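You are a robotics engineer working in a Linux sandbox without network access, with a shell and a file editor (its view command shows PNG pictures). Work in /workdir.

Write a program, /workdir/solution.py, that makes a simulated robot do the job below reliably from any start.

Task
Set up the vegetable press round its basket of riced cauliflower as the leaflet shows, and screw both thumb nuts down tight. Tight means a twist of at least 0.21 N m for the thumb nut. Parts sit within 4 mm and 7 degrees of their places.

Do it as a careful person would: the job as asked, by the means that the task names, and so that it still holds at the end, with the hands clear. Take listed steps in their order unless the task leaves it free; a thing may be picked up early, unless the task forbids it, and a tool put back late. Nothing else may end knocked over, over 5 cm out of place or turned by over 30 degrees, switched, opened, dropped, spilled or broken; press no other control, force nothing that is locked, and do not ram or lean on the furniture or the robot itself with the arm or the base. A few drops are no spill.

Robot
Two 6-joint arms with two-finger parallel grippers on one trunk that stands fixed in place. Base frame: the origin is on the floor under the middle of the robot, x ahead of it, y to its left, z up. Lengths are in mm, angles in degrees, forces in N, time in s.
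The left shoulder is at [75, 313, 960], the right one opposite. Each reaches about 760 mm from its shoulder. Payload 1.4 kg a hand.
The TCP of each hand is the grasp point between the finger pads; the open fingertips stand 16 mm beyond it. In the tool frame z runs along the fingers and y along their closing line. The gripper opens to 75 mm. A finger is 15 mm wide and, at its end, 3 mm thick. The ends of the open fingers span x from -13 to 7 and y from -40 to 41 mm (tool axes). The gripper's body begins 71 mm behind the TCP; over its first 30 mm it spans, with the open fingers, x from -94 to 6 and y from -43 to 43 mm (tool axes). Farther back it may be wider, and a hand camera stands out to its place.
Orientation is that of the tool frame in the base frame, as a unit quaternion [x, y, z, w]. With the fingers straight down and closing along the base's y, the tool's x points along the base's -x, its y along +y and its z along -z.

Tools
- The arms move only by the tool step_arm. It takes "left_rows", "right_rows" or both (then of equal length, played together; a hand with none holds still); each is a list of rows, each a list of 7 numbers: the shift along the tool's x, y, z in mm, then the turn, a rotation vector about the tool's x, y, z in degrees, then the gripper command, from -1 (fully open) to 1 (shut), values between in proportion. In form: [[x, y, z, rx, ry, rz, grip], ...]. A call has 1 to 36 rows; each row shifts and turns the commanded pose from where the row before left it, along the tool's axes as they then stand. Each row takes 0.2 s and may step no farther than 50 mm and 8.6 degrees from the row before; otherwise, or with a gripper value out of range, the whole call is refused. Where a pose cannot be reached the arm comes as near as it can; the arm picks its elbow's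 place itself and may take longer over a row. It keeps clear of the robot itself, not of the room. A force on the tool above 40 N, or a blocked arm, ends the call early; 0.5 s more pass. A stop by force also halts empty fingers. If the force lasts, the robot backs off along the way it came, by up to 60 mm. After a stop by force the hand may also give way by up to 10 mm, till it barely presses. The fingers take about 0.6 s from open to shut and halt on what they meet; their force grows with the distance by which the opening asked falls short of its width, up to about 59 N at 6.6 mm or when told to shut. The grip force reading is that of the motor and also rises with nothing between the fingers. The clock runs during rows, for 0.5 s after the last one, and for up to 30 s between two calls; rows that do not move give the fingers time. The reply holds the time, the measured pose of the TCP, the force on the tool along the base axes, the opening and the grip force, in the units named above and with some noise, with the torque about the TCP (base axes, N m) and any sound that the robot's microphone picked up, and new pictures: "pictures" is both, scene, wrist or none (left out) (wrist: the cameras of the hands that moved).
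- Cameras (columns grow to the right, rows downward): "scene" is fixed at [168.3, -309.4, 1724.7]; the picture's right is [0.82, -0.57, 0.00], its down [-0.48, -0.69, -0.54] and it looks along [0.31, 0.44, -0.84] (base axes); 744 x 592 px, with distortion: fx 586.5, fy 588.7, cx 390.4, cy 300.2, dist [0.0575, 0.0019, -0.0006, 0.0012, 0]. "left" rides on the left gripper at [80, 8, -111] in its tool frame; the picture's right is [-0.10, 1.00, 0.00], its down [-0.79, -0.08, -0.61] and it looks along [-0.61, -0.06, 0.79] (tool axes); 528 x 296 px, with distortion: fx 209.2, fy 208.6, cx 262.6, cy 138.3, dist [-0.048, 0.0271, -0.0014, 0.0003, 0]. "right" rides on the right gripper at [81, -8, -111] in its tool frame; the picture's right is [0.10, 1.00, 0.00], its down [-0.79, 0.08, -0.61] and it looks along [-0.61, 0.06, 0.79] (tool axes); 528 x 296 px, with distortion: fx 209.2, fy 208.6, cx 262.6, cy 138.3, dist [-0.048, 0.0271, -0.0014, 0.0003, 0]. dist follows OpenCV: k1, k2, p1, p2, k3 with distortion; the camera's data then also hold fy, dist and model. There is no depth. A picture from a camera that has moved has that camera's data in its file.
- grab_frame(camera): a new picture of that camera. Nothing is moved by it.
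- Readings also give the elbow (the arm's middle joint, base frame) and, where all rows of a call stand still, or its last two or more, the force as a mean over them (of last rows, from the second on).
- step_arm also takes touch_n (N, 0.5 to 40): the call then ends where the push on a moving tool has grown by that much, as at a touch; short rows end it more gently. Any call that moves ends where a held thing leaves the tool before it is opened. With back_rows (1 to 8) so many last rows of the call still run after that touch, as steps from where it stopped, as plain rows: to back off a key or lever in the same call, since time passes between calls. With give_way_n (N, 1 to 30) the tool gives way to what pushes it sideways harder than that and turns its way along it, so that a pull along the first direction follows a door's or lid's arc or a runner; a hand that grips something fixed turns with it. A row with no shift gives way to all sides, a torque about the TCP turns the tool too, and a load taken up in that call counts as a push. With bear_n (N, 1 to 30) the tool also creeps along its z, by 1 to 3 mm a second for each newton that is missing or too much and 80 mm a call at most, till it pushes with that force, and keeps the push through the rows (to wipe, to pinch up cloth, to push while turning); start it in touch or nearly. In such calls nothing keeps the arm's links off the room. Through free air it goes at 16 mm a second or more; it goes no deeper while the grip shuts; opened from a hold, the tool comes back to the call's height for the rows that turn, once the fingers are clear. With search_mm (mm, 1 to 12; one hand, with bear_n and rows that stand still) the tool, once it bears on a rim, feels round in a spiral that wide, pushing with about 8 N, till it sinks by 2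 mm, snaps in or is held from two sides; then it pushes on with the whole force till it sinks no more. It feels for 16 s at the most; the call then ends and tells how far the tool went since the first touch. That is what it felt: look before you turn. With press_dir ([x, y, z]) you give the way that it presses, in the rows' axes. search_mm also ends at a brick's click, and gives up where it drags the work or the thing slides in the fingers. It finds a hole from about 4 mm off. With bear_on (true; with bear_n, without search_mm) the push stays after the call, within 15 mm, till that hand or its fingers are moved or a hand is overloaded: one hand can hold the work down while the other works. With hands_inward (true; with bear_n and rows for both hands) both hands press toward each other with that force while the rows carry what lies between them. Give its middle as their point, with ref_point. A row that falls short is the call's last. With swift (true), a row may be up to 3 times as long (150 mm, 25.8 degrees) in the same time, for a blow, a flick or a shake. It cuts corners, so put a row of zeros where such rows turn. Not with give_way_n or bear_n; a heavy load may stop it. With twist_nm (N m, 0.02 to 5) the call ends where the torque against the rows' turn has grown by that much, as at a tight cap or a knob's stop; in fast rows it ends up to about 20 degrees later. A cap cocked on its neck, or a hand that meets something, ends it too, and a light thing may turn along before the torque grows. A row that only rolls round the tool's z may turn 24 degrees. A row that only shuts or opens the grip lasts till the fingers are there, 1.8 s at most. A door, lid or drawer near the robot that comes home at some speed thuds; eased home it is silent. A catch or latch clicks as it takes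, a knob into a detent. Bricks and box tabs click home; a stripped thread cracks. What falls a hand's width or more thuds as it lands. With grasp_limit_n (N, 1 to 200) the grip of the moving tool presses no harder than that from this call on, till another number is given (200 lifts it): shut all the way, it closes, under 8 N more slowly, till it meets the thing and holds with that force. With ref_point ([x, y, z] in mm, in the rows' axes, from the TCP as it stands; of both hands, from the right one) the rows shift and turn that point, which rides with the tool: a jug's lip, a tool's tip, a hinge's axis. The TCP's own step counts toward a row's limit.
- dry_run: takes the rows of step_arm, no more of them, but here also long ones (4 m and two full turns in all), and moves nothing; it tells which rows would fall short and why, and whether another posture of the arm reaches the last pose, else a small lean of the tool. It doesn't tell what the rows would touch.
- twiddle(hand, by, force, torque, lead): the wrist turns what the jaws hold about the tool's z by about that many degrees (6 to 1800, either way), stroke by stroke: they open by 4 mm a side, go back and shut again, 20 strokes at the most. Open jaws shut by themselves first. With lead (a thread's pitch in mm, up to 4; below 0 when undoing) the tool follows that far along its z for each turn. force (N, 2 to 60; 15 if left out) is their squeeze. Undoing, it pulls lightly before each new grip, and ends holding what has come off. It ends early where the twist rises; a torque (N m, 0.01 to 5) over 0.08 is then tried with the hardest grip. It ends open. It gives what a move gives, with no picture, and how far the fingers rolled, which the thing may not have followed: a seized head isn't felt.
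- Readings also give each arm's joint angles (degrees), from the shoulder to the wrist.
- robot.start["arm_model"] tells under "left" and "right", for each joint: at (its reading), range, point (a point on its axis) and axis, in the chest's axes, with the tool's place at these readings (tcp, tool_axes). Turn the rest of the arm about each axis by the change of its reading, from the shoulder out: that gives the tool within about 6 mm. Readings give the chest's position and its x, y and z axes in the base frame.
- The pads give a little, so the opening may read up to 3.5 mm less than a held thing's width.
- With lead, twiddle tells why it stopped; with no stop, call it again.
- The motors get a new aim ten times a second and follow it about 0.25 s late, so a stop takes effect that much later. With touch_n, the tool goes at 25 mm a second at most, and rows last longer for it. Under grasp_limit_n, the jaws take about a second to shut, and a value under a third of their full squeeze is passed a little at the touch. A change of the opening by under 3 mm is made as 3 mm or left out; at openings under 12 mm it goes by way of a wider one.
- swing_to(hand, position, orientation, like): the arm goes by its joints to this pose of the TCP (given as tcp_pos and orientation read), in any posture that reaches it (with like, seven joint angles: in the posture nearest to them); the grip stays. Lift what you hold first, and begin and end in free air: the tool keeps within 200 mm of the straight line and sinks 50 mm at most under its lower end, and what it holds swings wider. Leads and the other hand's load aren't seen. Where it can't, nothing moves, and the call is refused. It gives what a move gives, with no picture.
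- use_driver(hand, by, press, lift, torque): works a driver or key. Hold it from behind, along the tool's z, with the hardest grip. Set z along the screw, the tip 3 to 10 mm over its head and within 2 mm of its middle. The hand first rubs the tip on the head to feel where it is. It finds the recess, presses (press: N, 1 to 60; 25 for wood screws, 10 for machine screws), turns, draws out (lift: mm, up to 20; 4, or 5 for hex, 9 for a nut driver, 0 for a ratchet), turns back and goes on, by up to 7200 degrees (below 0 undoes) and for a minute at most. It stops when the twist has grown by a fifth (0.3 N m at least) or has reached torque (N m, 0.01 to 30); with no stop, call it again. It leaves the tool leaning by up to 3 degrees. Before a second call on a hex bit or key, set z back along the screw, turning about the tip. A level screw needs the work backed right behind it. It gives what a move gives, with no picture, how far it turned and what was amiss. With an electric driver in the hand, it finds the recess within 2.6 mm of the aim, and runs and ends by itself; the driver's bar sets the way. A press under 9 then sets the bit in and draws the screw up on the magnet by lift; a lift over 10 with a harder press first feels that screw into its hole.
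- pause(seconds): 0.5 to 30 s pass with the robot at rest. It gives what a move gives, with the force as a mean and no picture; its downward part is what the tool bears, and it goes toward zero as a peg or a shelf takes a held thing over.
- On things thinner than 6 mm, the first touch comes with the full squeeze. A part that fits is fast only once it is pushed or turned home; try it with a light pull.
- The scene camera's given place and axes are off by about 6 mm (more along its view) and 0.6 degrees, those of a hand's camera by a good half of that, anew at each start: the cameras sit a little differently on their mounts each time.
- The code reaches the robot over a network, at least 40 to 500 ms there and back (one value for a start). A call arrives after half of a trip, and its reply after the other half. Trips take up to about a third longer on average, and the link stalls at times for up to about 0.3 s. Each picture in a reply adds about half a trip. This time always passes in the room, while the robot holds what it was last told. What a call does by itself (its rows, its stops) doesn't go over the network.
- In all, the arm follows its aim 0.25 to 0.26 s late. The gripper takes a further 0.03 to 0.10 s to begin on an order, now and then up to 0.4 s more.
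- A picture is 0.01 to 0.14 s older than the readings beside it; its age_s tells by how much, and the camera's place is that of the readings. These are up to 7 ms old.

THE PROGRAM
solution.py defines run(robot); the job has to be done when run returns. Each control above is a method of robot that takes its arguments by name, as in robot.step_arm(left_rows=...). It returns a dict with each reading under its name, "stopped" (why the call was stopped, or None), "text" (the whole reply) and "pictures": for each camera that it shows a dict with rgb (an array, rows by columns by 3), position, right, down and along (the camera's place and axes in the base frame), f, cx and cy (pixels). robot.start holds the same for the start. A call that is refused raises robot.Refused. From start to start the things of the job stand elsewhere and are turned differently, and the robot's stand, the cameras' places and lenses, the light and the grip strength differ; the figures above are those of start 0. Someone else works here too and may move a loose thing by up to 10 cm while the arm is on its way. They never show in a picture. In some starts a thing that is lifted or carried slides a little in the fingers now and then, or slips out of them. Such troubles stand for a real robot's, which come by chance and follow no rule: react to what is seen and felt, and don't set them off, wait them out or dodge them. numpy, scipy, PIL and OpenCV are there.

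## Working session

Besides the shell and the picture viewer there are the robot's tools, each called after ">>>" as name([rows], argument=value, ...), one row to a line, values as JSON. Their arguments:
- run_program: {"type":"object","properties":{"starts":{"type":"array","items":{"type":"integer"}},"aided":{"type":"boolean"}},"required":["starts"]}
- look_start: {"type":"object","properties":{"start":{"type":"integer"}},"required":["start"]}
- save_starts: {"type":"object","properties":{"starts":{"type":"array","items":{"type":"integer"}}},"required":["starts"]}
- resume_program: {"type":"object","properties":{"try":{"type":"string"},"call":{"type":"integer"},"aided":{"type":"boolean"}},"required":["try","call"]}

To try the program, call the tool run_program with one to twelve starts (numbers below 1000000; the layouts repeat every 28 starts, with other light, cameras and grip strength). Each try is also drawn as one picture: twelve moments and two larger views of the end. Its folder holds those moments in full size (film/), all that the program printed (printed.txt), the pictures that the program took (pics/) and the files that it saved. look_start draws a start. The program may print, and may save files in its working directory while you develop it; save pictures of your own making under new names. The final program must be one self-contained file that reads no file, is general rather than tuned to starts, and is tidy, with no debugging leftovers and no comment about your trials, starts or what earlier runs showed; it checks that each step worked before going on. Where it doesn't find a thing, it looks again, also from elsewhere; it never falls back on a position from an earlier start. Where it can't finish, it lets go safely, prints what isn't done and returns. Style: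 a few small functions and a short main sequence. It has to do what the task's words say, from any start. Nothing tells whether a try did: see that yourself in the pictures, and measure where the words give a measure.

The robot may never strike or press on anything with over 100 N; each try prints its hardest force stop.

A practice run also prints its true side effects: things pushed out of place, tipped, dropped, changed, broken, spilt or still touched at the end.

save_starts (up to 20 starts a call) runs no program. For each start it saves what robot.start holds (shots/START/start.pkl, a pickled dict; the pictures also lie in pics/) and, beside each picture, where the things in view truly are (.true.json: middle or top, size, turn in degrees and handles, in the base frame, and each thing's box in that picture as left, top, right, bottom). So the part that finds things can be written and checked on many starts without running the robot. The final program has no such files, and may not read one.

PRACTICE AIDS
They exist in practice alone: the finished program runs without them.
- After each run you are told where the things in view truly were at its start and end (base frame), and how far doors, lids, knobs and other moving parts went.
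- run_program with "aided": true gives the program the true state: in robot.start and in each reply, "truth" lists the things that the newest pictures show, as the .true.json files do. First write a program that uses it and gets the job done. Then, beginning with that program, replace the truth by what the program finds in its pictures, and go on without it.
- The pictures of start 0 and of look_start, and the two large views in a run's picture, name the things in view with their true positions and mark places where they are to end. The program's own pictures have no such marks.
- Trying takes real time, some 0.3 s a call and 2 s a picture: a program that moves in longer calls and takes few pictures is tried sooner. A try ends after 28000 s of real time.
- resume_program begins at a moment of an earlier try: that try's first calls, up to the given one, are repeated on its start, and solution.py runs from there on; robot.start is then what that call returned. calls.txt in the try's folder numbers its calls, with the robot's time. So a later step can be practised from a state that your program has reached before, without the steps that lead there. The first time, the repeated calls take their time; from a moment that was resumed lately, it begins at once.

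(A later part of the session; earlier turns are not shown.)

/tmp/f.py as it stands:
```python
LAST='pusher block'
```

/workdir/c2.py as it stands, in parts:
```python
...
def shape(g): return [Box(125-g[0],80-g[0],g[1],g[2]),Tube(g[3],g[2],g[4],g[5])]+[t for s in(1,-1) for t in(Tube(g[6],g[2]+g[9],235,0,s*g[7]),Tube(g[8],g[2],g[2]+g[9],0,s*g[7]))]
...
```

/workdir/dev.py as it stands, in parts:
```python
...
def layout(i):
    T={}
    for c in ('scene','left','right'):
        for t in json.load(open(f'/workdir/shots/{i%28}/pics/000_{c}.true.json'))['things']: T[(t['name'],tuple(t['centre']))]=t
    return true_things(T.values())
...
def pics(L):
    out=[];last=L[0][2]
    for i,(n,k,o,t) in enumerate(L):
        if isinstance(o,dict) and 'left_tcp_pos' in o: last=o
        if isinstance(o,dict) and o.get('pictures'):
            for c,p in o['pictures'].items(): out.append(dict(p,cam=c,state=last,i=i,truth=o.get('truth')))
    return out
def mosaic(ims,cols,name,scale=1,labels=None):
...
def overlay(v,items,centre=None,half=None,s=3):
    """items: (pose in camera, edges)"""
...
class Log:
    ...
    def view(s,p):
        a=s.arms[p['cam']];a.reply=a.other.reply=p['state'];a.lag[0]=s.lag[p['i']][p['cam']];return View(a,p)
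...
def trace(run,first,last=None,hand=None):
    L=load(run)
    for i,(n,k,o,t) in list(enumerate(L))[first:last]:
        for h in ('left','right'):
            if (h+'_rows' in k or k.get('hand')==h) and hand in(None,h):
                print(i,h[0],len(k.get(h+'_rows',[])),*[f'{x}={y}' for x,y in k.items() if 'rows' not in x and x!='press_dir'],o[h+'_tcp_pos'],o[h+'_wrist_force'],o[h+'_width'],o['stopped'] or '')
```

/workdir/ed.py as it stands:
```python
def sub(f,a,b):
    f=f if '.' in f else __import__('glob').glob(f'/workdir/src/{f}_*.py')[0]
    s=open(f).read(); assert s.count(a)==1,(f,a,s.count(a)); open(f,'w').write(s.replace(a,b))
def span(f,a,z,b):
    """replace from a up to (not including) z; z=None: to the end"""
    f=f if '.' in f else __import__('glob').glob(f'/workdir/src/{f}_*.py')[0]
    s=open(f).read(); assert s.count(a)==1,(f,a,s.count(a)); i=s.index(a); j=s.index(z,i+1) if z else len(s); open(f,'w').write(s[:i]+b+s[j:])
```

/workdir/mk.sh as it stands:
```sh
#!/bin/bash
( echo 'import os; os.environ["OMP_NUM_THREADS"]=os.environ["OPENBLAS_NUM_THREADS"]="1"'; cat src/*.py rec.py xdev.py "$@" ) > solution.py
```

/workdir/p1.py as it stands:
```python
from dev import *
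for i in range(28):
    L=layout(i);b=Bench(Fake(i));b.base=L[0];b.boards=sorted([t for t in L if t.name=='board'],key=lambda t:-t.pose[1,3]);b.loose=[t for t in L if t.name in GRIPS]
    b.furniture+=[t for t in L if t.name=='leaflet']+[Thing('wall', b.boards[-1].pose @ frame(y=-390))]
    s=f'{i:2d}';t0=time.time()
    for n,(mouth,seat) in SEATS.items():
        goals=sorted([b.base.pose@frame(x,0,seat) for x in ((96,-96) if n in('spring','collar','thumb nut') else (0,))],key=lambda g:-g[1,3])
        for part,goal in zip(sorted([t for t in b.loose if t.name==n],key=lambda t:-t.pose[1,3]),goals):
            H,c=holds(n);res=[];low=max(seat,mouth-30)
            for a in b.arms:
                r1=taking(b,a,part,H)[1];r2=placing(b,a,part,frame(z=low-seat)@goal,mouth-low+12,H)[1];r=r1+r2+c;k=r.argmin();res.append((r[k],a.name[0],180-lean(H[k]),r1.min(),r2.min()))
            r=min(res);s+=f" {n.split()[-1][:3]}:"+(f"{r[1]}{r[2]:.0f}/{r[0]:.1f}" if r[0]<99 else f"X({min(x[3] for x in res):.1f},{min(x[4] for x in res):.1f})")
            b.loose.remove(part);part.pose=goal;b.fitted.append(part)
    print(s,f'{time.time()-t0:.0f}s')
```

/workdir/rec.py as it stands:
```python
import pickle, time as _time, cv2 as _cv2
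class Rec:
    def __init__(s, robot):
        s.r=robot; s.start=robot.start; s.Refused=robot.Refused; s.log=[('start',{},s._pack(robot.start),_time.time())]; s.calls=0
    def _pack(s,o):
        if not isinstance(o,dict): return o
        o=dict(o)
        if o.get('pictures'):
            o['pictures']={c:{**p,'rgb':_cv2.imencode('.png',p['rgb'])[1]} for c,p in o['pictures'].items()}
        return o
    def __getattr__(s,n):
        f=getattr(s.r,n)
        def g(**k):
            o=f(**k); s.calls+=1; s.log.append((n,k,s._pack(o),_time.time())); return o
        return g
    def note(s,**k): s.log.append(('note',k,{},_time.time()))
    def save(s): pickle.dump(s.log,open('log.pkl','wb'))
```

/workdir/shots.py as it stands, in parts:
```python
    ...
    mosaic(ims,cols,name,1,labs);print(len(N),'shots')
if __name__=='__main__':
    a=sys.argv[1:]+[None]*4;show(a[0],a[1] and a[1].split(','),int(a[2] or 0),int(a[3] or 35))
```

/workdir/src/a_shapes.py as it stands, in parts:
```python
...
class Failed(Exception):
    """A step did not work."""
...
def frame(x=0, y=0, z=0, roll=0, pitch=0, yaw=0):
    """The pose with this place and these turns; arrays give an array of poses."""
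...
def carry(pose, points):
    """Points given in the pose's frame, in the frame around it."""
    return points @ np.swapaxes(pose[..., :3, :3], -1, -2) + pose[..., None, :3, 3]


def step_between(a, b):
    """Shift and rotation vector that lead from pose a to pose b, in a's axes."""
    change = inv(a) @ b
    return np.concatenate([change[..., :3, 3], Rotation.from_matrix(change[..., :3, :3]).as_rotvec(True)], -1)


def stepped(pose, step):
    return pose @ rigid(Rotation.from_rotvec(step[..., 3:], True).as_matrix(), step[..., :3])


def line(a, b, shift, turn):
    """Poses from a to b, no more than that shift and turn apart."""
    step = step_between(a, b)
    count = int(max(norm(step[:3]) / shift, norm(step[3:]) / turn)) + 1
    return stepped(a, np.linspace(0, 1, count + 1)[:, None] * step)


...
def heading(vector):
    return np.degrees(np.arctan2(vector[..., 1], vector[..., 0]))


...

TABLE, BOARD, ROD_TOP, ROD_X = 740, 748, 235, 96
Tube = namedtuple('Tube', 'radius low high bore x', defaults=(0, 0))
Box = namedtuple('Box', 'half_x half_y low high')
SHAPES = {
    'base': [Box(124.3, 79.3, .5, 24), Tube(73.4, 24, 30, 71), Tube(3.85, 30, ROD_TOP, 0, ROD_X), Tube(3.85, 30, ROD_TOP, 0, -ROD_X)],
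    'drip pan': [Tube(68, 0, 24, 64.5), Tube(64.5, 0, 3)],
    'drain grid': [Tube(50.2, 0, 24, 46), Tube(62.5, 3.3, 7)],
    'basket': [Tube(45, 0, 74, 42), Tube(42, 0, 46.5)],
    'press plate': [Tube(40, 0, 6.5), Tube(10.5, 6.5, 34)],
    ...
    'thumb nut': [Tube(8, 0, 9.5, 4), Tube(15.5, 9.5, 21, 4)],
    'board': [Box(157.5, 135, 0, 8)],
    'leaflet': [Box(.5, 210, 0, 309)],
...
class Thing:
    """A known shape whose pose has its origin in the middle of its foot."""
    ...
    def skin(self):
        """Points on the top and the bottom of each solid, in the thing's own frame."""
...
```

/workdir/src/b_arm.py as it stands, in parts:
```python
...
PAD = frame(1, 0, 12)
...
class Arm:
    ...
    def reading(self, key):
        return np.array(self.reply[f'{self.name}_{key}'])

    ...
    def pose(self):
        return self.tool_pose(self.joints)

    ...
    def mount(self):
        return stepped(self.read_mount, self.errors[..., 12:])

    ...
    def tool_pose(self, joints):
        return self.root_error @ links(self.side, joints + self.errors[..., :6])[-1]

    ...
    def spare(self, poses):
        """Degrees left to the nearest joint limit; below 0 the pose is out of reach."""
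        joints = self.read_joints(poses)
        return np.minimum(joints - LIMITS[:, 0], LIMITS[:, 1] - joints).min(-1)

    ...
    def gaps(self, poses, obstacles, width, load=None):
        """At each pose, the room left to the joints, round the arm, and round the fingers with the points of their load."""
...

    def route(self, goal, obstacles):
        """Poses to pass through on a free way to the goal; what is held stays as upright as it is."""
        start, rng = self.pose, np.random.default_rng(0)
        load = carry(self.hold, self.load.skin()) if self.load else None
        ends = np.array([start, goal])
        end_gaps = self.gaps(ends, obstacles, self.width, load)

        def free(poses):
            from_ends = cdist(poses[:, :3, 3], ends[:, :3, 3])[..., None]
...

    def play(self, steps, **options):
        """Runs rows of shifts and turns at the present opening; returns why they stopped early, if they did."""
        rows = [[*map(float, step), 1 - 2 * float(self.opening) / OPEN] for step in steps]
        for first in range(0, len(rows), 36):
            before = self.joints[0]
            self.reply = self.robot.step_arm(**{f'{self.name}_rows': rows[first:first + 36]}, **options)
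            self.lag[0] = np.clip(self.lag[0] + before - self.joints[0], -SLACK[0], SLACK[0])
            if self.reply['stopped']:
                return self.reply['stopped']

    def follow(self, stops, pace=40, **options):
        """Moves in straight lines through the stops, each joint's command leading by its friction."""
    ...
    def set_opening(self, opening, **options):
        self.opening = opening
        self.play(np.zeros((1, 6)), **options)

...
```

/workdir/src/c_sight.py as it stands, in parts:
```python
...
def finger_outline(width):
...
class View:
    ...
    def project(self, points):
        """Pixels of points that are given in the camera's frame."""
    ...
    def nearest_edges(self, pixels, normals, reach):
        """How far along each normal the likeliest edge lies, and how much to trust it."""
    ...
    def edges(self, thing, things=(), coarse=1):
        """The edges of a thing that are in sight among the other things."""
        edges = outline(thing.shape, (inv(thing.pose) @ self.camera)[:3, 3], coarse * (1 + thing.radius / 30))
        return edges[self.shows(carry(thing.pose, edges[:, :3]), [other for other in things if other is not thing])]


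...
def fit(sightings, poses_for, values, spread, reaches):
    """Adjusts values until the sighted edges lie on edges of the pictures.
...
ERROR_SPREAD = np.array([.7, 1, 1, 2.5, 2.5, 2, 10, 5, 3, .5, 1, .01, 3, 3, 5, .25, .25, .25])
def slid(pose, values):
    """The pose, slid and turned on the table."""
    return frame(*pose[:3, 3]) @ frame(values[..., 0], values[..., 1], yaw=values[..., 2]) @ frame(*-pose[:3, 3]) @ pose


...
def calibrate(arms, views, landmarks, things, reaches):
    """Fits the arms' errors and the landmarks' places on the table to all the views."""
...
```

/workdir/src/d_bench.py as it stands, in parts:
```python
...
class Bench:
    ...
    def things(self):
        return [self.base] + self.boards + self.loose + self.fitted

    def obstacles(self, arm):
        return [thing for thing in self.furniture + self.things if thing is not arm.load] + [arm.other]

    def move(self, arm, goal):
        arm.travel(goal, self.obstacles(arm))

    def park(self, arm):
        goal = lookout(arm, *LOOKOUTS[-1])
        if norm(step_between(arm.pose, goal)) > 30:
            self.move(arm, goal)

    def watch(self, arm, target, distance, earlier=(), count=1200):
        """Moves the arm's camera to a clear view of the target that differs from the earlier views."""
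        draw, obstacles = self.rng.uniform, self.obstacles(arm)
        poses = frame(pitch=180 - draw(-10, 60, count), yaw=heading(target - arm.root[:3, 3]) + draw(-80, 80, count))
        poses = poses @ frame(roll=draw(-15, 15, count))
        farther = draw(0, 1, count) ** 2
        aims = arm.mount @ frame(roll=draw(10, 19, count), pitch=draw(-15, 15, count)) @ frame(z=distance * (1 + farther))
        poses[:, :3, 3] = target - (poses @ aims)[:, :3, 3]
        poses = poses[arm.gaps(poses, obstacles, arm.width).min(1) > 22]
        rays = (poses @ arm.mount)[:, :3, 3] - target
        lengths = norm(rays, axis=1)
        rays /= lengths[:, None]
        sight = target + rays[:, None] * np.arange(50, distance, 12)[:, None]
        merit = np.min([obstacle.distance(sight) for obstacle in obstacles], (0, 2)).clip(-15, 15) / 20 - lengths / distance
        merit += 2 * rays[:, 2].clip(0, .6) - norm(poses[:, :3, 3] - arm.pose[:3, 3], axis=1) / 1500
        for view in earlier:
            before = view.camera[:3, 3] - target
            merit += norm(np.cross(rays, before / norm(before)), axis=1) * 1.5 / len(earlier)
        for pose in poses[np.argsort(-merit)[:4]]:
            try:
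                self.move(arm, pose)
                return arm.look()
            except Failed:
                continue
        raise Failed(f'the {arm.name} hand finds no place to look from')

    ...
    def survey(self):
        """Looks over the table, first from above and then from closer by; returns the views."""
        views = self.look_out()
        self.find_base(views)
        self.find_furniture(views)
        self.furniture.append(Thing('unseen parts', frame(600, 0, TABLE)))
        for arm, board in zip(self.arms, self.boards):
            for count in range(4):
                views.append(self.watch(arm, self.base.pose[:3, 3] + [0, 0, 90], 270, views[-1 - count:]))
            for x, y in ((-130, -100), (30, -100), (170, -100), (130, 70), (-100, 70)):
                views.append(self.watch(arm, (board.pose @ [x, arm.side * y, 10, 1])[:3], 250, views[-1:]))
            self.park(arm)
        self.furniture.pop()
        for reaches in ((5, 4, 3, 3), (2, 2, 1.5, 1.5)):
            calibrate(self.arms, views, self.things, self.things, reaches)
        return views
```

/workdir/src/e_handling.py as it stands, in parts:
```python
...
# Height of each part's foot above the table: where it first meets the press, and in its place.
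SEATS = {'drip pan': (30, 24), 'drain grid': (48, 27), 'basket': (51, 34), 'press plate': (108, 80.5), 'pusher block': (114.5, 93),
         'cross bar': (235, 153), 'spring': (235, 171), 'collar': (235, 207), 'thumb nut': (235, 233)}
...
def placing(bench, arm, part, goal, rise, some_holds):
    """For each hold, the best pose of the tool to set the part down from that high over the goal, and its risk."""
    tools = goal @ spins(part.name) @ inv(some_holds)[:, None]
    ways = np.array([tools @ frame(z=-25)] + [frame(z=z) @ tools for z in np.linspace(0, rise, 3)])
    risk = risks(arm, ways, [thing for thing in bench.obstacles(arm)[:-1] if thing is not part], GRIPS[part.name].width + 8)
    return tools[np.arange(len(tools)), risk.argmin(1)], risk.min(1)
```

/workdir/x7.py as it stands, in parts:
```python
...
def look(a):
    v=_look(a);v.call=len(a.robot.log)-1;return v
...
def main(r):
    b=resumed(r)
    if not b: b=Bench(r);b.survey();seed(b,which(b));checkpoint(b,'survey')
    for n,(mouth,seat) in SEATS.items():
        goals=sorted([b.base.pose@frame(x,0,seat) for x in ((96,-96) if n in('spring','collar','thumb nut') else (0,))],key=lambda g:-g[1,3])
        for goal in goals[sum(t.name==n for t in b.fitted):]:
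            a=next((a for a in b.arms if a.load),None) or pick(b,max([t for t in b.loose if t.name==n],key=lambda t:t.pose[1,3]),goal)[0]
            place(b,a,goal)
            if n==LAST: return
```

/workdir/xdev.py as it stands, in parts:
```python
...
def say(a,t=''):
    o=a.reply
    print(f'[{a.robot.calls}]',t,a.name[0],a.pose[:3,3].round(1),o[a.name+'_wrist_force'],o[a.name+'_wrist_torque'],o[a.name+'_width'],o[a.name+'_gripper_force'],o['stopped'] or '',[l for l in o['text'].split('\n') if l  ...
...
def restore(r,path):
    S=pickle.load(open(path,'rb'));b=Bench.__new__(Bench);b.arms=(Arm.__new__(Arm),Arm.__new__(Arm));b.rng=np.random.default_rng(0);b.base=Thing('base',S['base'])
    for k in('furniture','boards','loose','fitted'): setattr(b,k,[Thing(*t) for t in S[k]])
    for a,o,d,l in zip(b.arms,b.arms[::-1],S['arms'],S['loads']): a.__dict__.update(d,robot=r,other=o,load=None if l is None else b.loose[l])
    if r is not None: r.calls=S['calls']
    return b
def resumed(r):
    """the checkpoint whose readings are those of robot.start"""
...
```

```bash
cd /workdir && python3 - <<'E'
from ed import *
span('b',"    def route(self","    def play(",'''    def route(self, goal, obstacles, count=500):
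        """Poses to pass through on a free way to the goal; what is held stays as upright as it is."""
        ends, rng = np.array([self.pose, goal]), np.random.default_rng(0)
        load = carry(self.hold, self.load.skin()) if self.load else None
        end_gaps = self.gaps(ends, obstacles, self.width, load)

        def advance(a, b):
            """A free pose on the line from a to b, and whether it is b."""
            poses = line(a, b, 10, 3)
            from_ends = cdist(poses[:, :3, 3], ends[:, :3, 3])[..., None]
            wanted = np.minimum(end_gaps - 2 + from_ends / 6, 16).min(1).clip(-5, None)
            free = (self.gaps(poses, obstacles, self.width, load) >= wanted).all(1)
            return poses[-1 if free.all() else int(.7 * free.argmin())], free.all()

        # Two trees of ways grow from both ends towards ever wider detours until they meet.
        scale = np.linspace(0, 1, count) ** .3
        detours = stepped(ends[0], rng.uniform(-.5, 1.5, (count, 1)).clip(0, 1) * step_between(*ends))
        detours = detours if self.load else detours @ frame(pitch=scale * rng.normal(0, 30, count))
        detours[:, :3, :3] = (frame(yaw=scale * rng.normal(0, 35, count)) @ detours)[:, :3, :3]
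        detours[:, :3, 3] += scale[:, None] * rng.normal([-50, 0, 150], [130, 130, 130], (count, 3))
        trees = [[[end]] for end in ends]
        for detour in detours[self.spare(detours) > 0]:
            met = True
            for tree in trees:
                way = tree[norm(step_between(np.array([way[-1] for way in tree]), detour) * [1, 1, 1, 3, 3, 3], axis=1).argmin()]
                stop, arrived = advance(way[-1], detour)
                tree.append(way + [stop])
                met &= arrived
            if met:
                way, stops = trees[0][-1] + trees[1][-1][-2::-1], []
                while len(way) > 1:
                    way = way[next((k for k in range(len(way) - 1, 1, -1) if advance(way[0], way[k])[1]), 1):]
                    stops.append(way[0])
                return stops
        raise Failed(f'no free way for the {self.name} arm')

''')
E
python3 - <<'E'
from dev import *
b=restore(None,'runs/011_start8/ck/60.pkl');L=load('011_start8');a=b.arms[0];a.reply=[o for n,k,o,t in L if 'time' in o][-1]
part=b.loose[0];a.load=part;a.hold=a.mount@L[-1][1]['items'][0][1];goal=b.base.pose@frame(z=24)
T=placing(b,a,part,goal,18,a.hold[None]);T=frame(z=26)@T[0][0];t=time.time()
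for s in a.route(T,b.obstacles(a)): print(s[:3,3],heading(-s[:3,0]))
print(time.time()-t)
E
cat > x8.py <<'E'
def main(r):
    b=resumed(r);a=b.arms[0];a.set_opening(0)
    for x,y,yaw,t in ((0,40,-70,25),(-40,-40,-40,40)):
        p=(b.base.pose@[x,y,24,1])[:3];T=frame(*p,pitch=180-t,yaw=yaw)@inv(PAD)
        if a.gaps((frame(z=12)@T)[None],b.obstacles(a),0).min()<0: print('skip');continue
        b.move(a,frame(z=30)@T);a.follow([T],pace=5);r.note(fine=yaw)
        for d in ([0,0,-10],[0,0,-10],[0,0,-10],[0,0,-10],[8,0,0],[-16,0,0],[8,8,0],[0,-16,0],[0,8,0],[0,0,20],[0,0,20]):
            a.play([np.r_[T[:3,:3].T@d/3,0,0,0]]*3);say(a,d)
        a.aim=a.motors;a.follow([frame(z=40)@T])
E
./mk.sh x8.py
```

```text
[462.25 391.23 937.43] -25.88879082828702
[395.97  69.12 924.98] 5.226148619629816
[420.08  38.63 813.16] 14.732056138678704
1.2321131229400635
```

>>> resume_program(try="011_start8", call=60)

```text
start 8: the program ran to its end; ended at 147 s after 15 calls; force stops 1, the hardest at 42 N; side effects: none; picture: runs/012_start8/film.png
truly, at the start (base frame, mm): press base middle [399.0, 101.0, 857.0], turned -165.0 degrees; drip pan middle [526.0, 430.0, 760.0], turned -96.0 degrees; drain grid middle [324.0, 460.0, 760.0], turned -167.0 degrees; press basket middle [459.0, -207.0, 785.0], turned -94.0 degrees; press plate middle [310.0, -196.0, 765.0], turned -94.0 degrees; pusher block middle [338.0, 324.0, 778.0], turned 69.0 degrees; cross bar middle [396.0, -337.0, 757.0], turned -36.0 degrees; spring middle [545.0, 308.0, 766.0], turned 103.0 degrees; spring collar middle [475.0, 279.0, 752.0], turned -96.0 degrees; spring middle [627.0, -167.0, 758.0], turned -6.0 degrees; spring collar middle [427.0, -109.0, 752.0],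 turned -94.0 degrees; thumb nut middle [421.0, 258.0, 758.0], turned -124.0 degrees; thumb nut middle [314.0, -106.0, 758.0], turned -118.0 degrees; parts board middle [374.0, -206.0, 751.0], turned -94.0 degrees; parts board middle [440.0, 384.0, 751.0], turned -96.0 degrees; press leaflet middle [714.0, 332.0, 873.0], turned -96.0 degrees
truly, at the end (base frame, mm): press base middle [399.0, 101.0, 857.0], turned -165.0 degrees; drip pan middle [526.0, 430.0, 760.0], turned -96.0 degrees; drain grid middle [324.0, 460.0, 760.0], turned -167.0 degrees; press basket middle [459.0, -207.0, 785.0], turned -94.0 degrees; press plate middle [310.0, -196.0, 765.0], turned -94.0 degrees; pusher block middle [338.0, 324.0, 778.0], turned 69.0 degrees; cross bar middle [396.0, -337.0, 757.0], turned -36.0 degrees; spring middle [545.0, 308.0, 766.0], turned 103.0 degrees; spring collar middle [475.0, 279.0, 752.0], turned -96.0 degrees; spring middle [627.0, -167.0, 758.0], turned -6.0 degrees; spring collar middle [427.0, -109.0, 752.0], turned -94.0 degrees; thumb nut middle [421.0, 258.0, 758.0], turned -124.0 degrees; thumb nut middle [314.0, -106.0, 758.0], turned -118.0 degrees; parts board middle [440.0, 384.0, 751.0], turned -96.0 degrees; parts board middle [374.0, -206.0, 751.0], turned -94.0 degrees; press leaflet middle [714.0, 332.0, 873.0], turned -96.0 degrees
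resumed 011_start8/ck/60.pkl 0.4
[64] [0, 0, -10] l [392.9 141.6 786.4] [-4.2, 4.5, 18.1] [0.04, -0.05, -0.06] 0.0 40.5  
[65] [0, 0, -10] l [392.4 140.5 786.2] [-6.0, 5.7, 25.3] [0.05, -0.06, -0.06] 0.0 40.7  
[66] [0, 0, -10] l [391.9 140.6 784.5] [-7.9, 8.3, 30.4] [0.1, -0.08, -0.05] 0.0 40.2  
[67] [0, 0, -10] l [391.  141.3 782.6] [-9.6, 9.4, 37.5] [0.09, -0.07, -0.06] 0.0 41.1  
[68] [8, 0, 0] l [388.9 142.1 786.8] [0.0, 0.6, 0.7] [-0.01, 0.06, -0.01] 0.0 0.0 stopped in row 3 (left hand): the force on the tool passed its limit at 42 N (the readings are from after the stop); the commanded pose is now the measured one ['stops so far: 1, the hardest at 42 N', 'stopped in row 3 (left hand): the force on the tool passed its limit at 42 N (the readings are from after the stop); the commanded pose is now the measured one']
[69] [-16, 0, 0] l [386.9 141.3 786.5] [2.8, -0.5, 1.0] [0.02, 0.01, -0.02] 0.0 0.5  ['stops so far: 1, the hardest at 42 N']
[70] [8, 8, 0] l [386.6 143.5 786.3] [-0.9, 0.6, 1.0] [0.0, -0.04, 0.04] 0.0 0.2  ['stops so far: 1, the hardest at 42 N']
[71] [0, -16, 0] l [386.1 134.2 786.7] [-1.3, 0.2, 1.1] [0.0, -0.02, -0.02] 0.0 0.0  ['stops so far: 1, the hardest at 42 N']
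[72] [0, 8, 0] l [387.2 136.9 786.6] [0.0, -0.6, -0.3] [-0.01, -0.01, 0.0] 0.0 0.1  ['stops so far: 1, the hardest at 42 N']
[73] [0, 0, 20] l [380.8 141.3 795.1] [0.1, -0.1, -0.5] [-0.02, -0.03, 0.0] 0.0 0.1  ['stops so far: 1, the hardest at 42 N']
[74] [0, 0, 20] l [382.5 141.2 815.5] [-0.3, 0.4, -1.7] [-0.04, -0.02, 0.02] 0.0 0.0  ['stops so far: 1, the hardest at 42 N']
skip
```

```bash
cd /workdir && ls runs/012_start8/film && python3 - <<'E'
from dev import *
trace('012_start8',0,6)
g=Log('011_start8');b=restore(None,'runs/011_start8/ck/60.pkl')
for a,c in zip(g.arms.values(),b.arms): a.errors=c.errors;print(a.errors)
V=[g.view(p) for p in g.P[10:14]]
mosaic([overlay(v,[(inv(v.camera)@b.base.pose,v.edges(b.base,[],2))],v.project(carry(inv(v.camera),b.base.pose[None,:3,3]))[0]-[0,15],85,4) for v in V[:2]],2,'a')
E
```

```text
00_0s.png
01_12s.png
02_22s.png
03_40s.png
04_51s.png
05_62s.png
06_81s.png
07_97s.png
08_111s.png
09_124s.png
10_138s.png
11_147s.png
1 l 1 [246.5, 297.3, 1045.9] [-0.8, 0.4, -1.2] 0.0 
2 l 11 [382.3, 146.7, 802.8] [-1.9, 0.3, 0.4] 0.0 
3 l 7 [385.3, 145.8, 782.7] [-1.8, 2.1, 9.0] 0.0 
5 l 3 [385.0, 145.3, 782.7] [-4.2, 4.5, 18.1] 0.0 
[  0.35  -0.8    0.03  -4.15   1.41  -3.21 -11.98  -1.23  -0.93  -0.24  -0.54  -0.    -3.52   2.08  -3.54  -0.11  -0.21  -0.02]
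[-0.27 -0.03 -0.04  1.6  -0.81 -1.65 11.91  1.25 -0.04 -0.1  -0.81 -0.    2.44  0.29  1.5   0.07 -0.02 -0.04]
```

View /workdir/v/a.png

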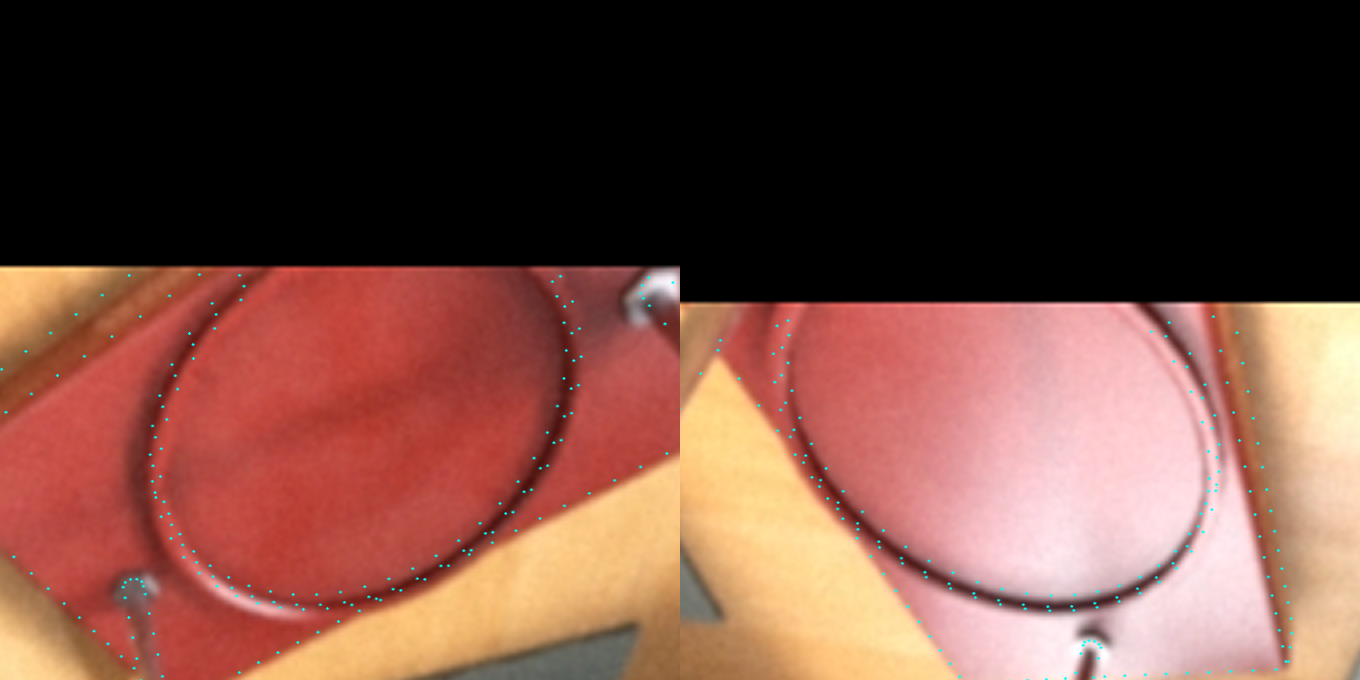

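```bash
cd /workdir && cat > x8.py <<'E'
def main(r):
    b=resumed(r);a=b.arms[0];a.set_opening(20)
    for p,yaw,t in (((b.base.pose@[0,-40,24,1])[:3],-40,25),(b.boards[0].pose[:3,3]+[-10,-20,8],0,10),(b.boards[0].pose[:3,3]+[0,-20,8],10,40)):
        T=frame(*p,pitch=180-t,yaw=yaw)@inv(frame(6.6,0,15.8));tip=lambda:(a.pose@[6.6,0,15.8,1])[:3]-p
        if a.gaps((frame(z=5)@T)[None],b.obstacles(a),20).min()<0: print('skip');continue
        b.move(a,frame(z=30)@T);a.follow([frame(z=12)@T],pace=5);b.watch(a.other,p,200)
        for k in range(12):
            a.play([np.r_[T[:3,:3].T@[0,0,-2],0,0,0]]);print(tip()[2].round(1),a.reading('wrist_force')[2],end=' | ')
        print();a.look();a.other.look()
        a.aim=a.motors;a.follow([frame(z=60)@T]);b.park(a.other)
E
./mk.sh x8.py
```

```text
(no output)
```

>>> resume_program(try="011_start8", call=60)

```text
start 8: the program ran to its end; ended at 205 s after 61 calls; force stops 0; side effects: none; picture: runs/013_start8/film.png
truly, at the start (base frame, mm): press base middle [399.0, 101.0, 857.0], turned -165.0 degrees; drip pan middle [526.0, 430.0, 760.0], turned -96.0 degrees; drain grid middle [324.0, 460.0, 760.0], turned -167.0 degrees; press basket middle [459.0, -207.0, 785.0], turned -94.0 degrees; press plate middle [310.0, -196.0, 765.0], turned -94.0 degrees; pusher block middle [338.0, 324.0, 778.0], turned 69.0 degrees; cross bar middle [396.0, -337.0, 757.0], turned -36.0 degrees; spring middle [545.0, 308.0, 766.0], turned 103.0 degrees; spring collar middle [475.0, 279.0, 752.0], turned -96.0 degrees; spring middle [627.0, -167.0, 758.0], turned -6.0 degrees; spring collar middle [427.0, -109.0, 752.0], turned -94.0 degrees; thumb nut middle [421.0, 258.0, 758.0], turned -124.0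 degrees; thumb nut middle [314.0, -106.0, 758.0], turned -118.0 degrees; parts board middle [374.0, -206.0, 751.0], turned -94.0 degrees; parts board middle [440.0, 384.0, 751.0], turned -96.0 degrees; press leaflet middle [714.0, 332.0, 873.0], turned -96.0 degrees
truly, at the end (base frame, mm): press base middle [399.0, 101.0, 857.0], turned -165.0 degrees; drip pan middle [526.0, 430.0, 760.0], turned -96.0 degrees; drain grid middle [324.0, 460.0, 760.0], turned -167.0 degrees; press basket middle [459.0, -207.0, 785.0], turned -94.0 degrees; press plate middle [310.0, -196.0, 765.0], turned -94.0 degrees; pusher block middle [338.0, 324.0, 778.0], turned 69.0 degrees; cross bar middle [396.0, -337.0, 757.0], turned -36.0 degrees; spring middle [545.0, 308.0, 766.0], turned 103.0 degrees; spring collar middle [475.0, 280.0, 752.0], turned -96.0 degrees; spring middle [627.0, -167.0, 758.0], turned -6.0 degrees; spring collar middle [427.0, -109.0, 752.0], turned -94.0 degrees; thumb nut middle [421.0, 258.0, 758.0], turned -124.0 degrees; thumb nut middle [314.0, -106.0, 758.0], turned -118.0 degrees; parts board middle [441.0, 384.0, 751.0], turned -96.0 degrees; press leaflet middle [714.0, 332.0, 873.0], turned -96.0 degrees; parts board middle [374.0, -206.0, 751.0], turned -94.0 degrees
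resumed 011_start8/ck/60.pkl 0.4
14.9 0.4 | 12.9 -0.1 | 11.6 1.4 | 9.3 1.4 | 7.1 1.4 | 6.0 2.0 | 5.8 3.6 | 5.9 4.1 | 5.7 4.2 | 5.6 7.1 | 5.6 7.7 | 5.5 12.7 | 
11.8 0.8 | 10.1 1.1 | 7.5 -0.2 | 4.9 1.7 | 3.6 -0.1 | 1.2 1.5 | -0.4 -0.6 | -1.2 2.1 | -1.2 2.6 | -1.3 3.6 | -1.3 4.8 | -1.4 6.4 | 
13.8 0.6 | 10.9 0.6 | 8.6 0.4 | 6.8 0.6 | 5.5 0.4 | 3.3 0.2 | 1.3 1.0 | -0.7 0.4 | -1.3 1.0 | -1.3 2.3 | -1.6 4.9 | -1.6 7.0 |
```

View /workdir/runs/012_start8/film/10_138s.png

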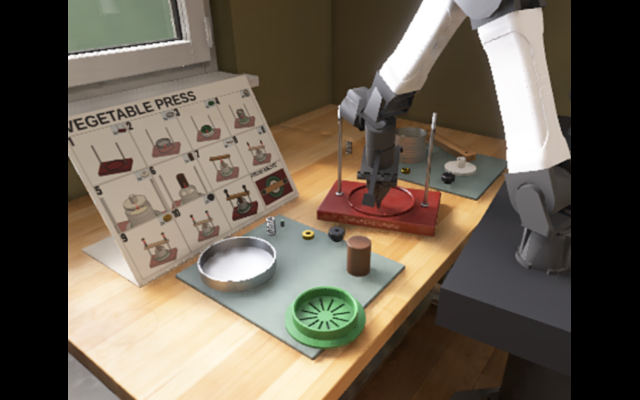

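```bash
cd /workdir && cat > g4.py <<'E'
from dev import *
def survey_of(run):
    g=Log(run);arms=list(g.arms.values())
    N=[k for n,k,o,t in g.L if n=='note' and 'errors' in k]
    if N: E=N[0]['errors'];T=[Thing(*x) for x in N[0]['things'][:3]]
    else: b=restore(None,f'runs/{run}/ck/60.pkl');E=[a.errors for a in b.arms];T=b.things[:3]
    for a,e in zip(arms,E): a.errors=e
    return g,arms,[g.view(p) for p in g.P[:28]],T
if __name__=='__main__':
  for run in ('008_start0','008_start9','008_start16','008_start17','011_start8')[int(sys.argv[1])::2]:
    g,arms,V,T=survey_of(run);V=[v for a in arms for v in V if v.arm is a];st=[t.pose for t in T];S=[];idx=[]
    for k,t in enumerate(T):
        for j,v in enumerate(V):
            E=v.edges(t,T)
            if not len(E): continue
            z=E[:,2];flat=abs(E[:,5])<.1
            grp=np.where(~flat,0,np.select([z<1,z<25,z<31],[1,np.where(np.hypot(E[:,0],E[:,1])<75,3,2),4],5)) if k==0 else np.where(flat&(z<1),6,0)
            for c in set(grp): S.append((v,E[grp==c]));idx.append((k,j,c))
    S+=[(v,finger_outline(v.width)[::3]) for v in V];idx=np.array(idx)
    def pf(x):
        cams=[]
        for a,e in zip(arms,x[:36].reshape(2,18)):
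            a.errors=e.copy();cams+=list(inv(a.tool_pose(np.array([v.joints for v in V if v.arm is a]))@a.mount))
        P=np.array([slid(s,y) for s,y in zip(st,x[36:45].reshape(3,3))]);m={a:inv(a.mount) for a in arms}
        return np.concatenate([np.array(cams)[idx[:,1]]@P[idx[:,0]]@frame(z=np.r_[0,x[45:]][idx[:,2]]),[m[v.arm] for v in V]])
    x=fit(S,pf,np.r_[arms[0].errors,arms[1].errors,np.zeros(15)],np.r_[ERROR_SPREAD,ERROR_SPREAD,[50,50,20]*3,[50]*6]/5,(3,3,2,2,2,1.5,1.5,1,1))
    print(run,'boxlow,boxtop,ringlow,ringtop,rodtop,boardlow',x[45:]+[.5,24,24,30,235,0],x[[8,26]])
E
python3 g4.py 0 & python3 g4.py 1; wait; python3 - <<'E'
from dev import *
g=Log('013_start8')
mosaic([p['rgb'][::-1,::-1][110:,130:400] for p in g.P[1:3]],2,'a',2.6)
E
```

```text
008_start9 boxlow,boxtop,ringlow,ringtop,rodtop,boardlow [  7.68  30.27  29.96  36.54 236.02   3.26] [0.38 0.18]
008_start17 boxlow,boxtop,ringlow,ringtop,rodtop,boardlow [  7.47  30.4   29.49  36.73 236.59   4.24] [ 0.76 -0.71]
008_start0 boxlow,boxtop,ringlow,ringtop,rodtop,boardlow [  7.67  30.43  29.15  36.06 237.2    3.71] [-0.74 -0.11]
008_start16 boxlow,boxtop,ringlow,ringtop,rodtop,boardlow [  7.12  29.85  29.26  36.35 236.55   3.67] [-0.24  1.02]
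011_start8 boxlow,boxtop,ringlow,ringtop,rodtop,boardlow [  8.2   29.94  29.7   36.81 237.09   3.82] [1.53 0.48]Traceback (most recent call last):
  File "<stdin>", line 2, in <module>
  File "/workdir/dev.py", line 59, in __init__
    s.L=load(run);s.start=s.L[0][2];s.P=[p for p in pics(s.L)[3:] if p['cam']!='scene'];s.arms={h:Arm(s,h) for h in('left','right')};s.n=int(run.split('start')[1]);s.arms['left'].other=s.arms['right'];s.arms['right'].other=s.arms['left']
                                                                                                  ~~~^^^^^
  File "/workdir/src/b_arm.py", line 77, in __init__
    self.read_mount = inv(self.read_pose) @ camera_pose(robot.start['pictures'][name])
                                                        ~~~~~~~~~~~~~~~~~~~~~~~^^^^^^
KeyError: 'left'
```

View /workdir/v/a.png

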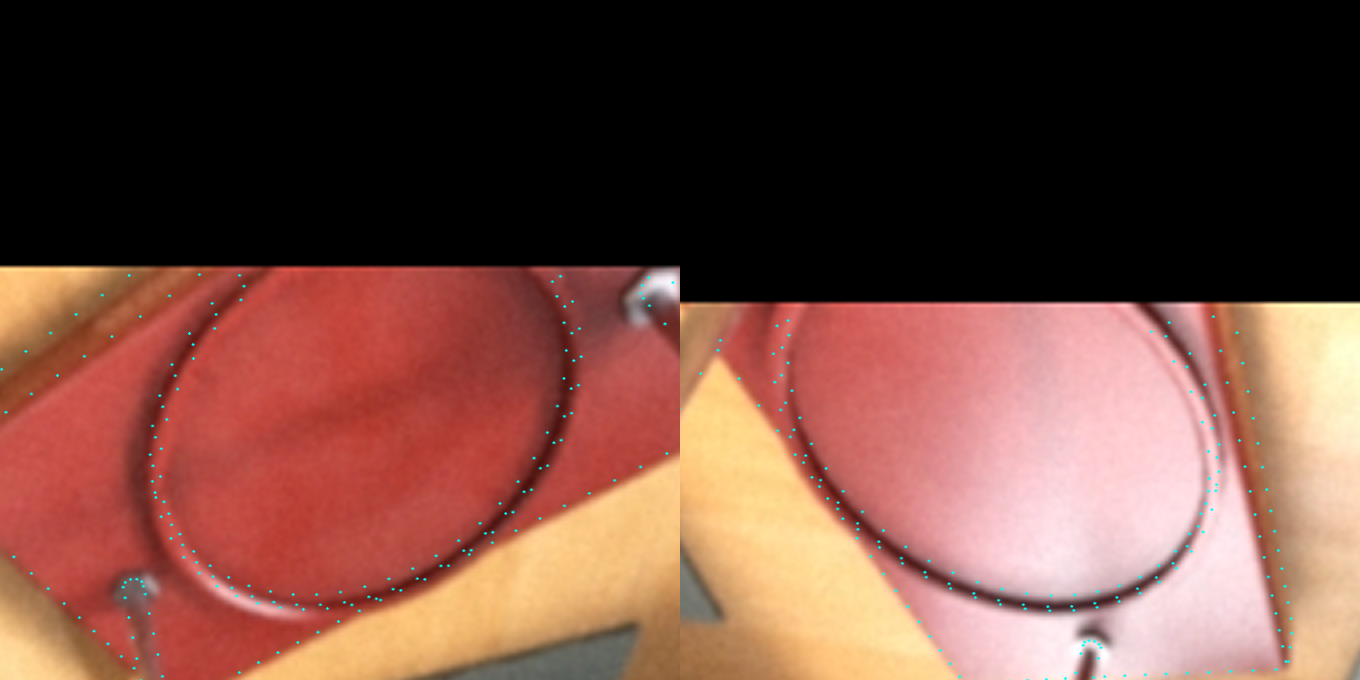

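```bash
cd /workdir && python3 - <<'E'
from ed import *
sub('a',"[Box(124.3, 79.3, .5, 24), Tube(73.4, 24, 30, 71), Tube(3.85, 30, ROD_TOP, 0, ROD_X), Tube(3.85, 30, ROD_TOP, 0, -ROD_X)]","[Box(124.3, 79.3, 7, 30), Tube(73.4, 30, 36, 71)] + [Tube(3.85, 36, ROD_TOP, 0, x) for x in (ROD_X, -ROD_X)]")
sub('a',"Box(157.5, 135, 0, 8)","Box(157.5, 135, 3, 8)")
sub('dev.py',"s.L=load(run);s.start=s.L[0][2];s.P=[p for p in pics(s.L)[3:] if p['cam']!='scene'];","s.L=load(run);s.start=s.L[0][2] if s.L[0][2]['time']<5 else pickle.load(open(sorted(glob.glob(f'/workdir/runs/*_{run.split(\"_\")[1]}/log.pkl'))[0],'rb'))[0][2];s.P=[p for p in pics(s.L) if p['cam']!='scene' and p['i']];")
E
cat > g5.py <<'E'
from g4 import *
def basis(shape,E):
    """displacement of edge points per shape parameter"""
    B={};P=E[:,:3];flat=abs(E[:,5])<.1
    for k,s in enumerate(shape):
        inz=(P[:,2]>s.low-.01)&(P[:,2]<s.high+.01);key=min(k,2)
        def add(n,m,d): B[f'{key}{n}']=B.get(f'{key}{n}',0)+m[:,None]*d
        if isinstance(s,Box):
            mx,my=inz&(abs(abs(P[:,0])-s.half_x)<.01),inz&(abs(abs(P[:,1])-s.half_y)<.01);on=mx|my
            add('half_x',mx,np.sign(P)*[1,0,0]);add('half_y',my,np.sign(P)*[0,1,0])
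        else:
            d=(P-[s.x,0,0])*[1,1,0];r=norm(d,axis=1);d/=r[:,None]+1e-9;mo,mi=inz&(abs(r-s.radius)<.01),inz&(abs(r-s.bore)<.01);on=mo|mi
            add('radius',mo,d)
            if s.bore: add('bore',mi,d)
            if s.x: add('x',on,np.array([np.sign(s.x),0,0]))
        for n in('low','high'): add(n,on&flat&(abs(P[:,2]-getattr(s,n))<.01),np.array([0,0,1]))
    return B
def shapefit(S,pf,x,spread,reaches=(2,1.5,1.5,1,1,1),fixed=()):
    """S: (view,edges,name or None)"""
    Bs=[{(n,k):b for k,b in basis(SHAPES[n],E).items() if (n,k) not in fixed} if n else {} for v,E,n in S];keys=sorted({k for B in Bs for k in B});y=np.zeros(len(keys));x=np.array(x,float)
    prior=np.diag(np.r_[spread,[5]*len(y)]**-2.)
    for reach in reaches:
        poses=pf(x);sl=np.stack([step_between(poses,pf(x+n))*100 for n in np.eye(len(x))/100],-1);rows=[]
        for (v,E,n),B,pose,s in zip(S,Bs,poses,sl):
            if not len(E): continue
            E=E.copy();E[:,:3]+=sum((B[k]*y[j] for j,k in enumerate(keys) if k in B),0);px,nr=v.trace(pose,E)
            J=(100*(v.project(carry(stepped(pose,np.eye(6)/100),E[:,:3]))-px)*nr).sum(-1).T@s
            K=np.stack([(100*(v.project(carry(pose,E[:,:3]+B[k]/100))-px)*nr).sum(-1) if k in B else np.zeros(len(E)) for k in keys],1)
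            rows.append(np.column_stack([J,K,*v.nearest_edges(px,nr,reach)]))
        rows=np.vstack(rows);A,m,t=rows[:,:-2],rows[:,-2],rows[:,-1];c=np.zeros(A.shape[1])
        for _ in range(5): W=A.T*t/(1+((m-A@c)/(.3*reach))**2);c=np.linalg.solve(W@A+prior,W@m-prior@np.r_[x,y])
        x+=c[:len(x)];y+=c[len(x):]
    pf(x);return x,{k:getattr(SHAPES[k[0]][int(k[1][0])],k[1][1:])+d for k,d in zip(keys,y)}
if __name__=='__main__':
  for run in ('008_start0','008_start9','008_start16','008_start17','011_start8')[int(sys.argv[1])::2]:
    g,arms,V,T=survey_of(run);V=[v for a in arms for v in V if v.arm is a]
    for a in arms: a.errors[8]+=3
    calibrate(arms,V,T,T,(5,4,3,3,2));st=[t.pose for t in T]
    S=[(v,v.edges(t,T),t.name) for t in T for v in V]+[(v,finger_outline(v.width)[::3],None) for v in V]
    def pf(x):
        cams=[]
        for a,e in zip(arms,x[:36].reshape(2,18)):
            a.errors=e.copy();cams+=list(inv(a.tool_pose(np.array([v.joints for v in V if v.arm is a]))@a.mount))
        m={a:inv(a.mount) for a in arms}
        return np.concatenate([np.array(cams)@slid(s,y) for s,y in zip(st,x[36:45].reshape(3,3))]+[[m[v.arm] for v in V]])
    x,y=shapefit(S,pf,np.r_[arms[0].errors,arms[1].errors,np.zeros(9)],np.r_[ERROR_SPREAD,ERROR_SPREAD,[50,50,20]*3]/5,fixed=[('board','0high')])
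    if run=='008_start0': print(*[k[1] for k in y])
    print(np.array(list(y.values())),(slid(st[0],x[36:39])-layout(g.n)[0].pose)[:2,3],arms[0].errors[6:12],arms[1].errors[6:12])
    if run=='011_start8':
        a=arms[0]
        for n,k,o,t in load('013_start8'):
            if 'left_rows' in k and 'pictures' in k: a.reply=o;print('touch',(a.pose@[6.6,0,15.8,1])[2])
E
python3 g5.py 0 & python3 g5.py 1; wait
```

```text
[123.1   78.81  29.58   6.63  72.32  35.42  27.49  72.52 234.93  39.01   3.78  94.91 155.68 133.93   2.09] [-2.57 -7.14] [-5.76  1.88  0.17  0.06 -0.95  0.  ] [ 5.97 -1.89 -0.62  0.26 -0.88 -0.  ]
[122.97  78.6   30.65   6.84  72.23  36.46  28.63  72.28 234.42  32.82   3.79  94.59 156.95 134.55   2.78] [ 6.49 -7.44] [-11.91   0.39   0.52   0.09  -0.8    0.  ] [12.03 -0.39 -0.1   0.07 -1.28 -0.  ]
0half_x 0half_y 0high 0low 1bore 1high 1low 1radius 2high 2low 2radius 2x 0half_x 0half_y 0low
[123.43  79.03  32.06   8.77  72.38  36.76  29.78  72.49 236.97  42.69   3.73  94.57 157.72 135.42   6.93] [ 2.98 -4.7 ] [ 5.38  0.13 -0.12 -0.01 -1.22  0.  ] [-5.34 -0.11 -0.14  0.31 -0.93 -0.  ]
[122.86  78.78  30.49   6.41  71.88  35.99  28.44  72.17 235.94  32.36   3.76  94.86 156.7  134.9    3.44] [ 7.99 -3.03] [-5.02  1.92  0.07 -0.13 -0.42  0.  ] [ 5.18 -1.93  1.72  0.02 -1.05 -0.  ]
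[123.21  78.85  31.73   8.94  72.32  37.73  29.93  72.35 236.79  42.67   3.68  94.91 157.69 135.47   6.38] [4.87 1.83] [-12.48  -2.18   2.1   -0.3   -1.11  -0.  ] [12.53  2.17  0.9   0.23 -0.93 -0.  ]
touch 773.5370848818488
touch 751.1939740051578
touch 750.4992697753605
```

```bash
cd /workdir && python3 - <<'E'
from ed import *
sub('a',"[Box(124.3, 79.3, 7, 30), Tube(73.4, 30, 36, 71)] + [Tube(3.85,","[Box(123.3, 78.9, 6.7, 30.3), Tube(73.3, 30.3, 36, 71.2)] + [Tube(3.8,")
sub('a',"740, 748, 235, 96","740, 748, 235, 95")
sub('a',"Box(157.5, 135, 3, 8)","Box(157.2, 134.9, 3, 8)")
sub('e',"{'drip pan': (30, 24), 'drain grid': (48, 27), 'basket': (51, 34), 'press plate': (108, 80.5), 'pusher block': (114.5, 93),","{'drip pan': (36, 30), 'drain grid': (54, 33), 'basket': (57, 40), 'press plate': (114, 86.5), 'pusher block': (120.5, 93),")
sub('d',"[0, 0, 90], 270","[0, 0, 50], 290")
sub('d',"frame(roll=draw(10, 19, count), pitch","frame(roll=draw(10, 19, count) * 170 / distance, pitch")
E
sed -i 's/(96,-96)/(95,-95)/' x7.py p1.py; ./mk.sh x7.py /tmp/f.py
```

```text
(no output)
```

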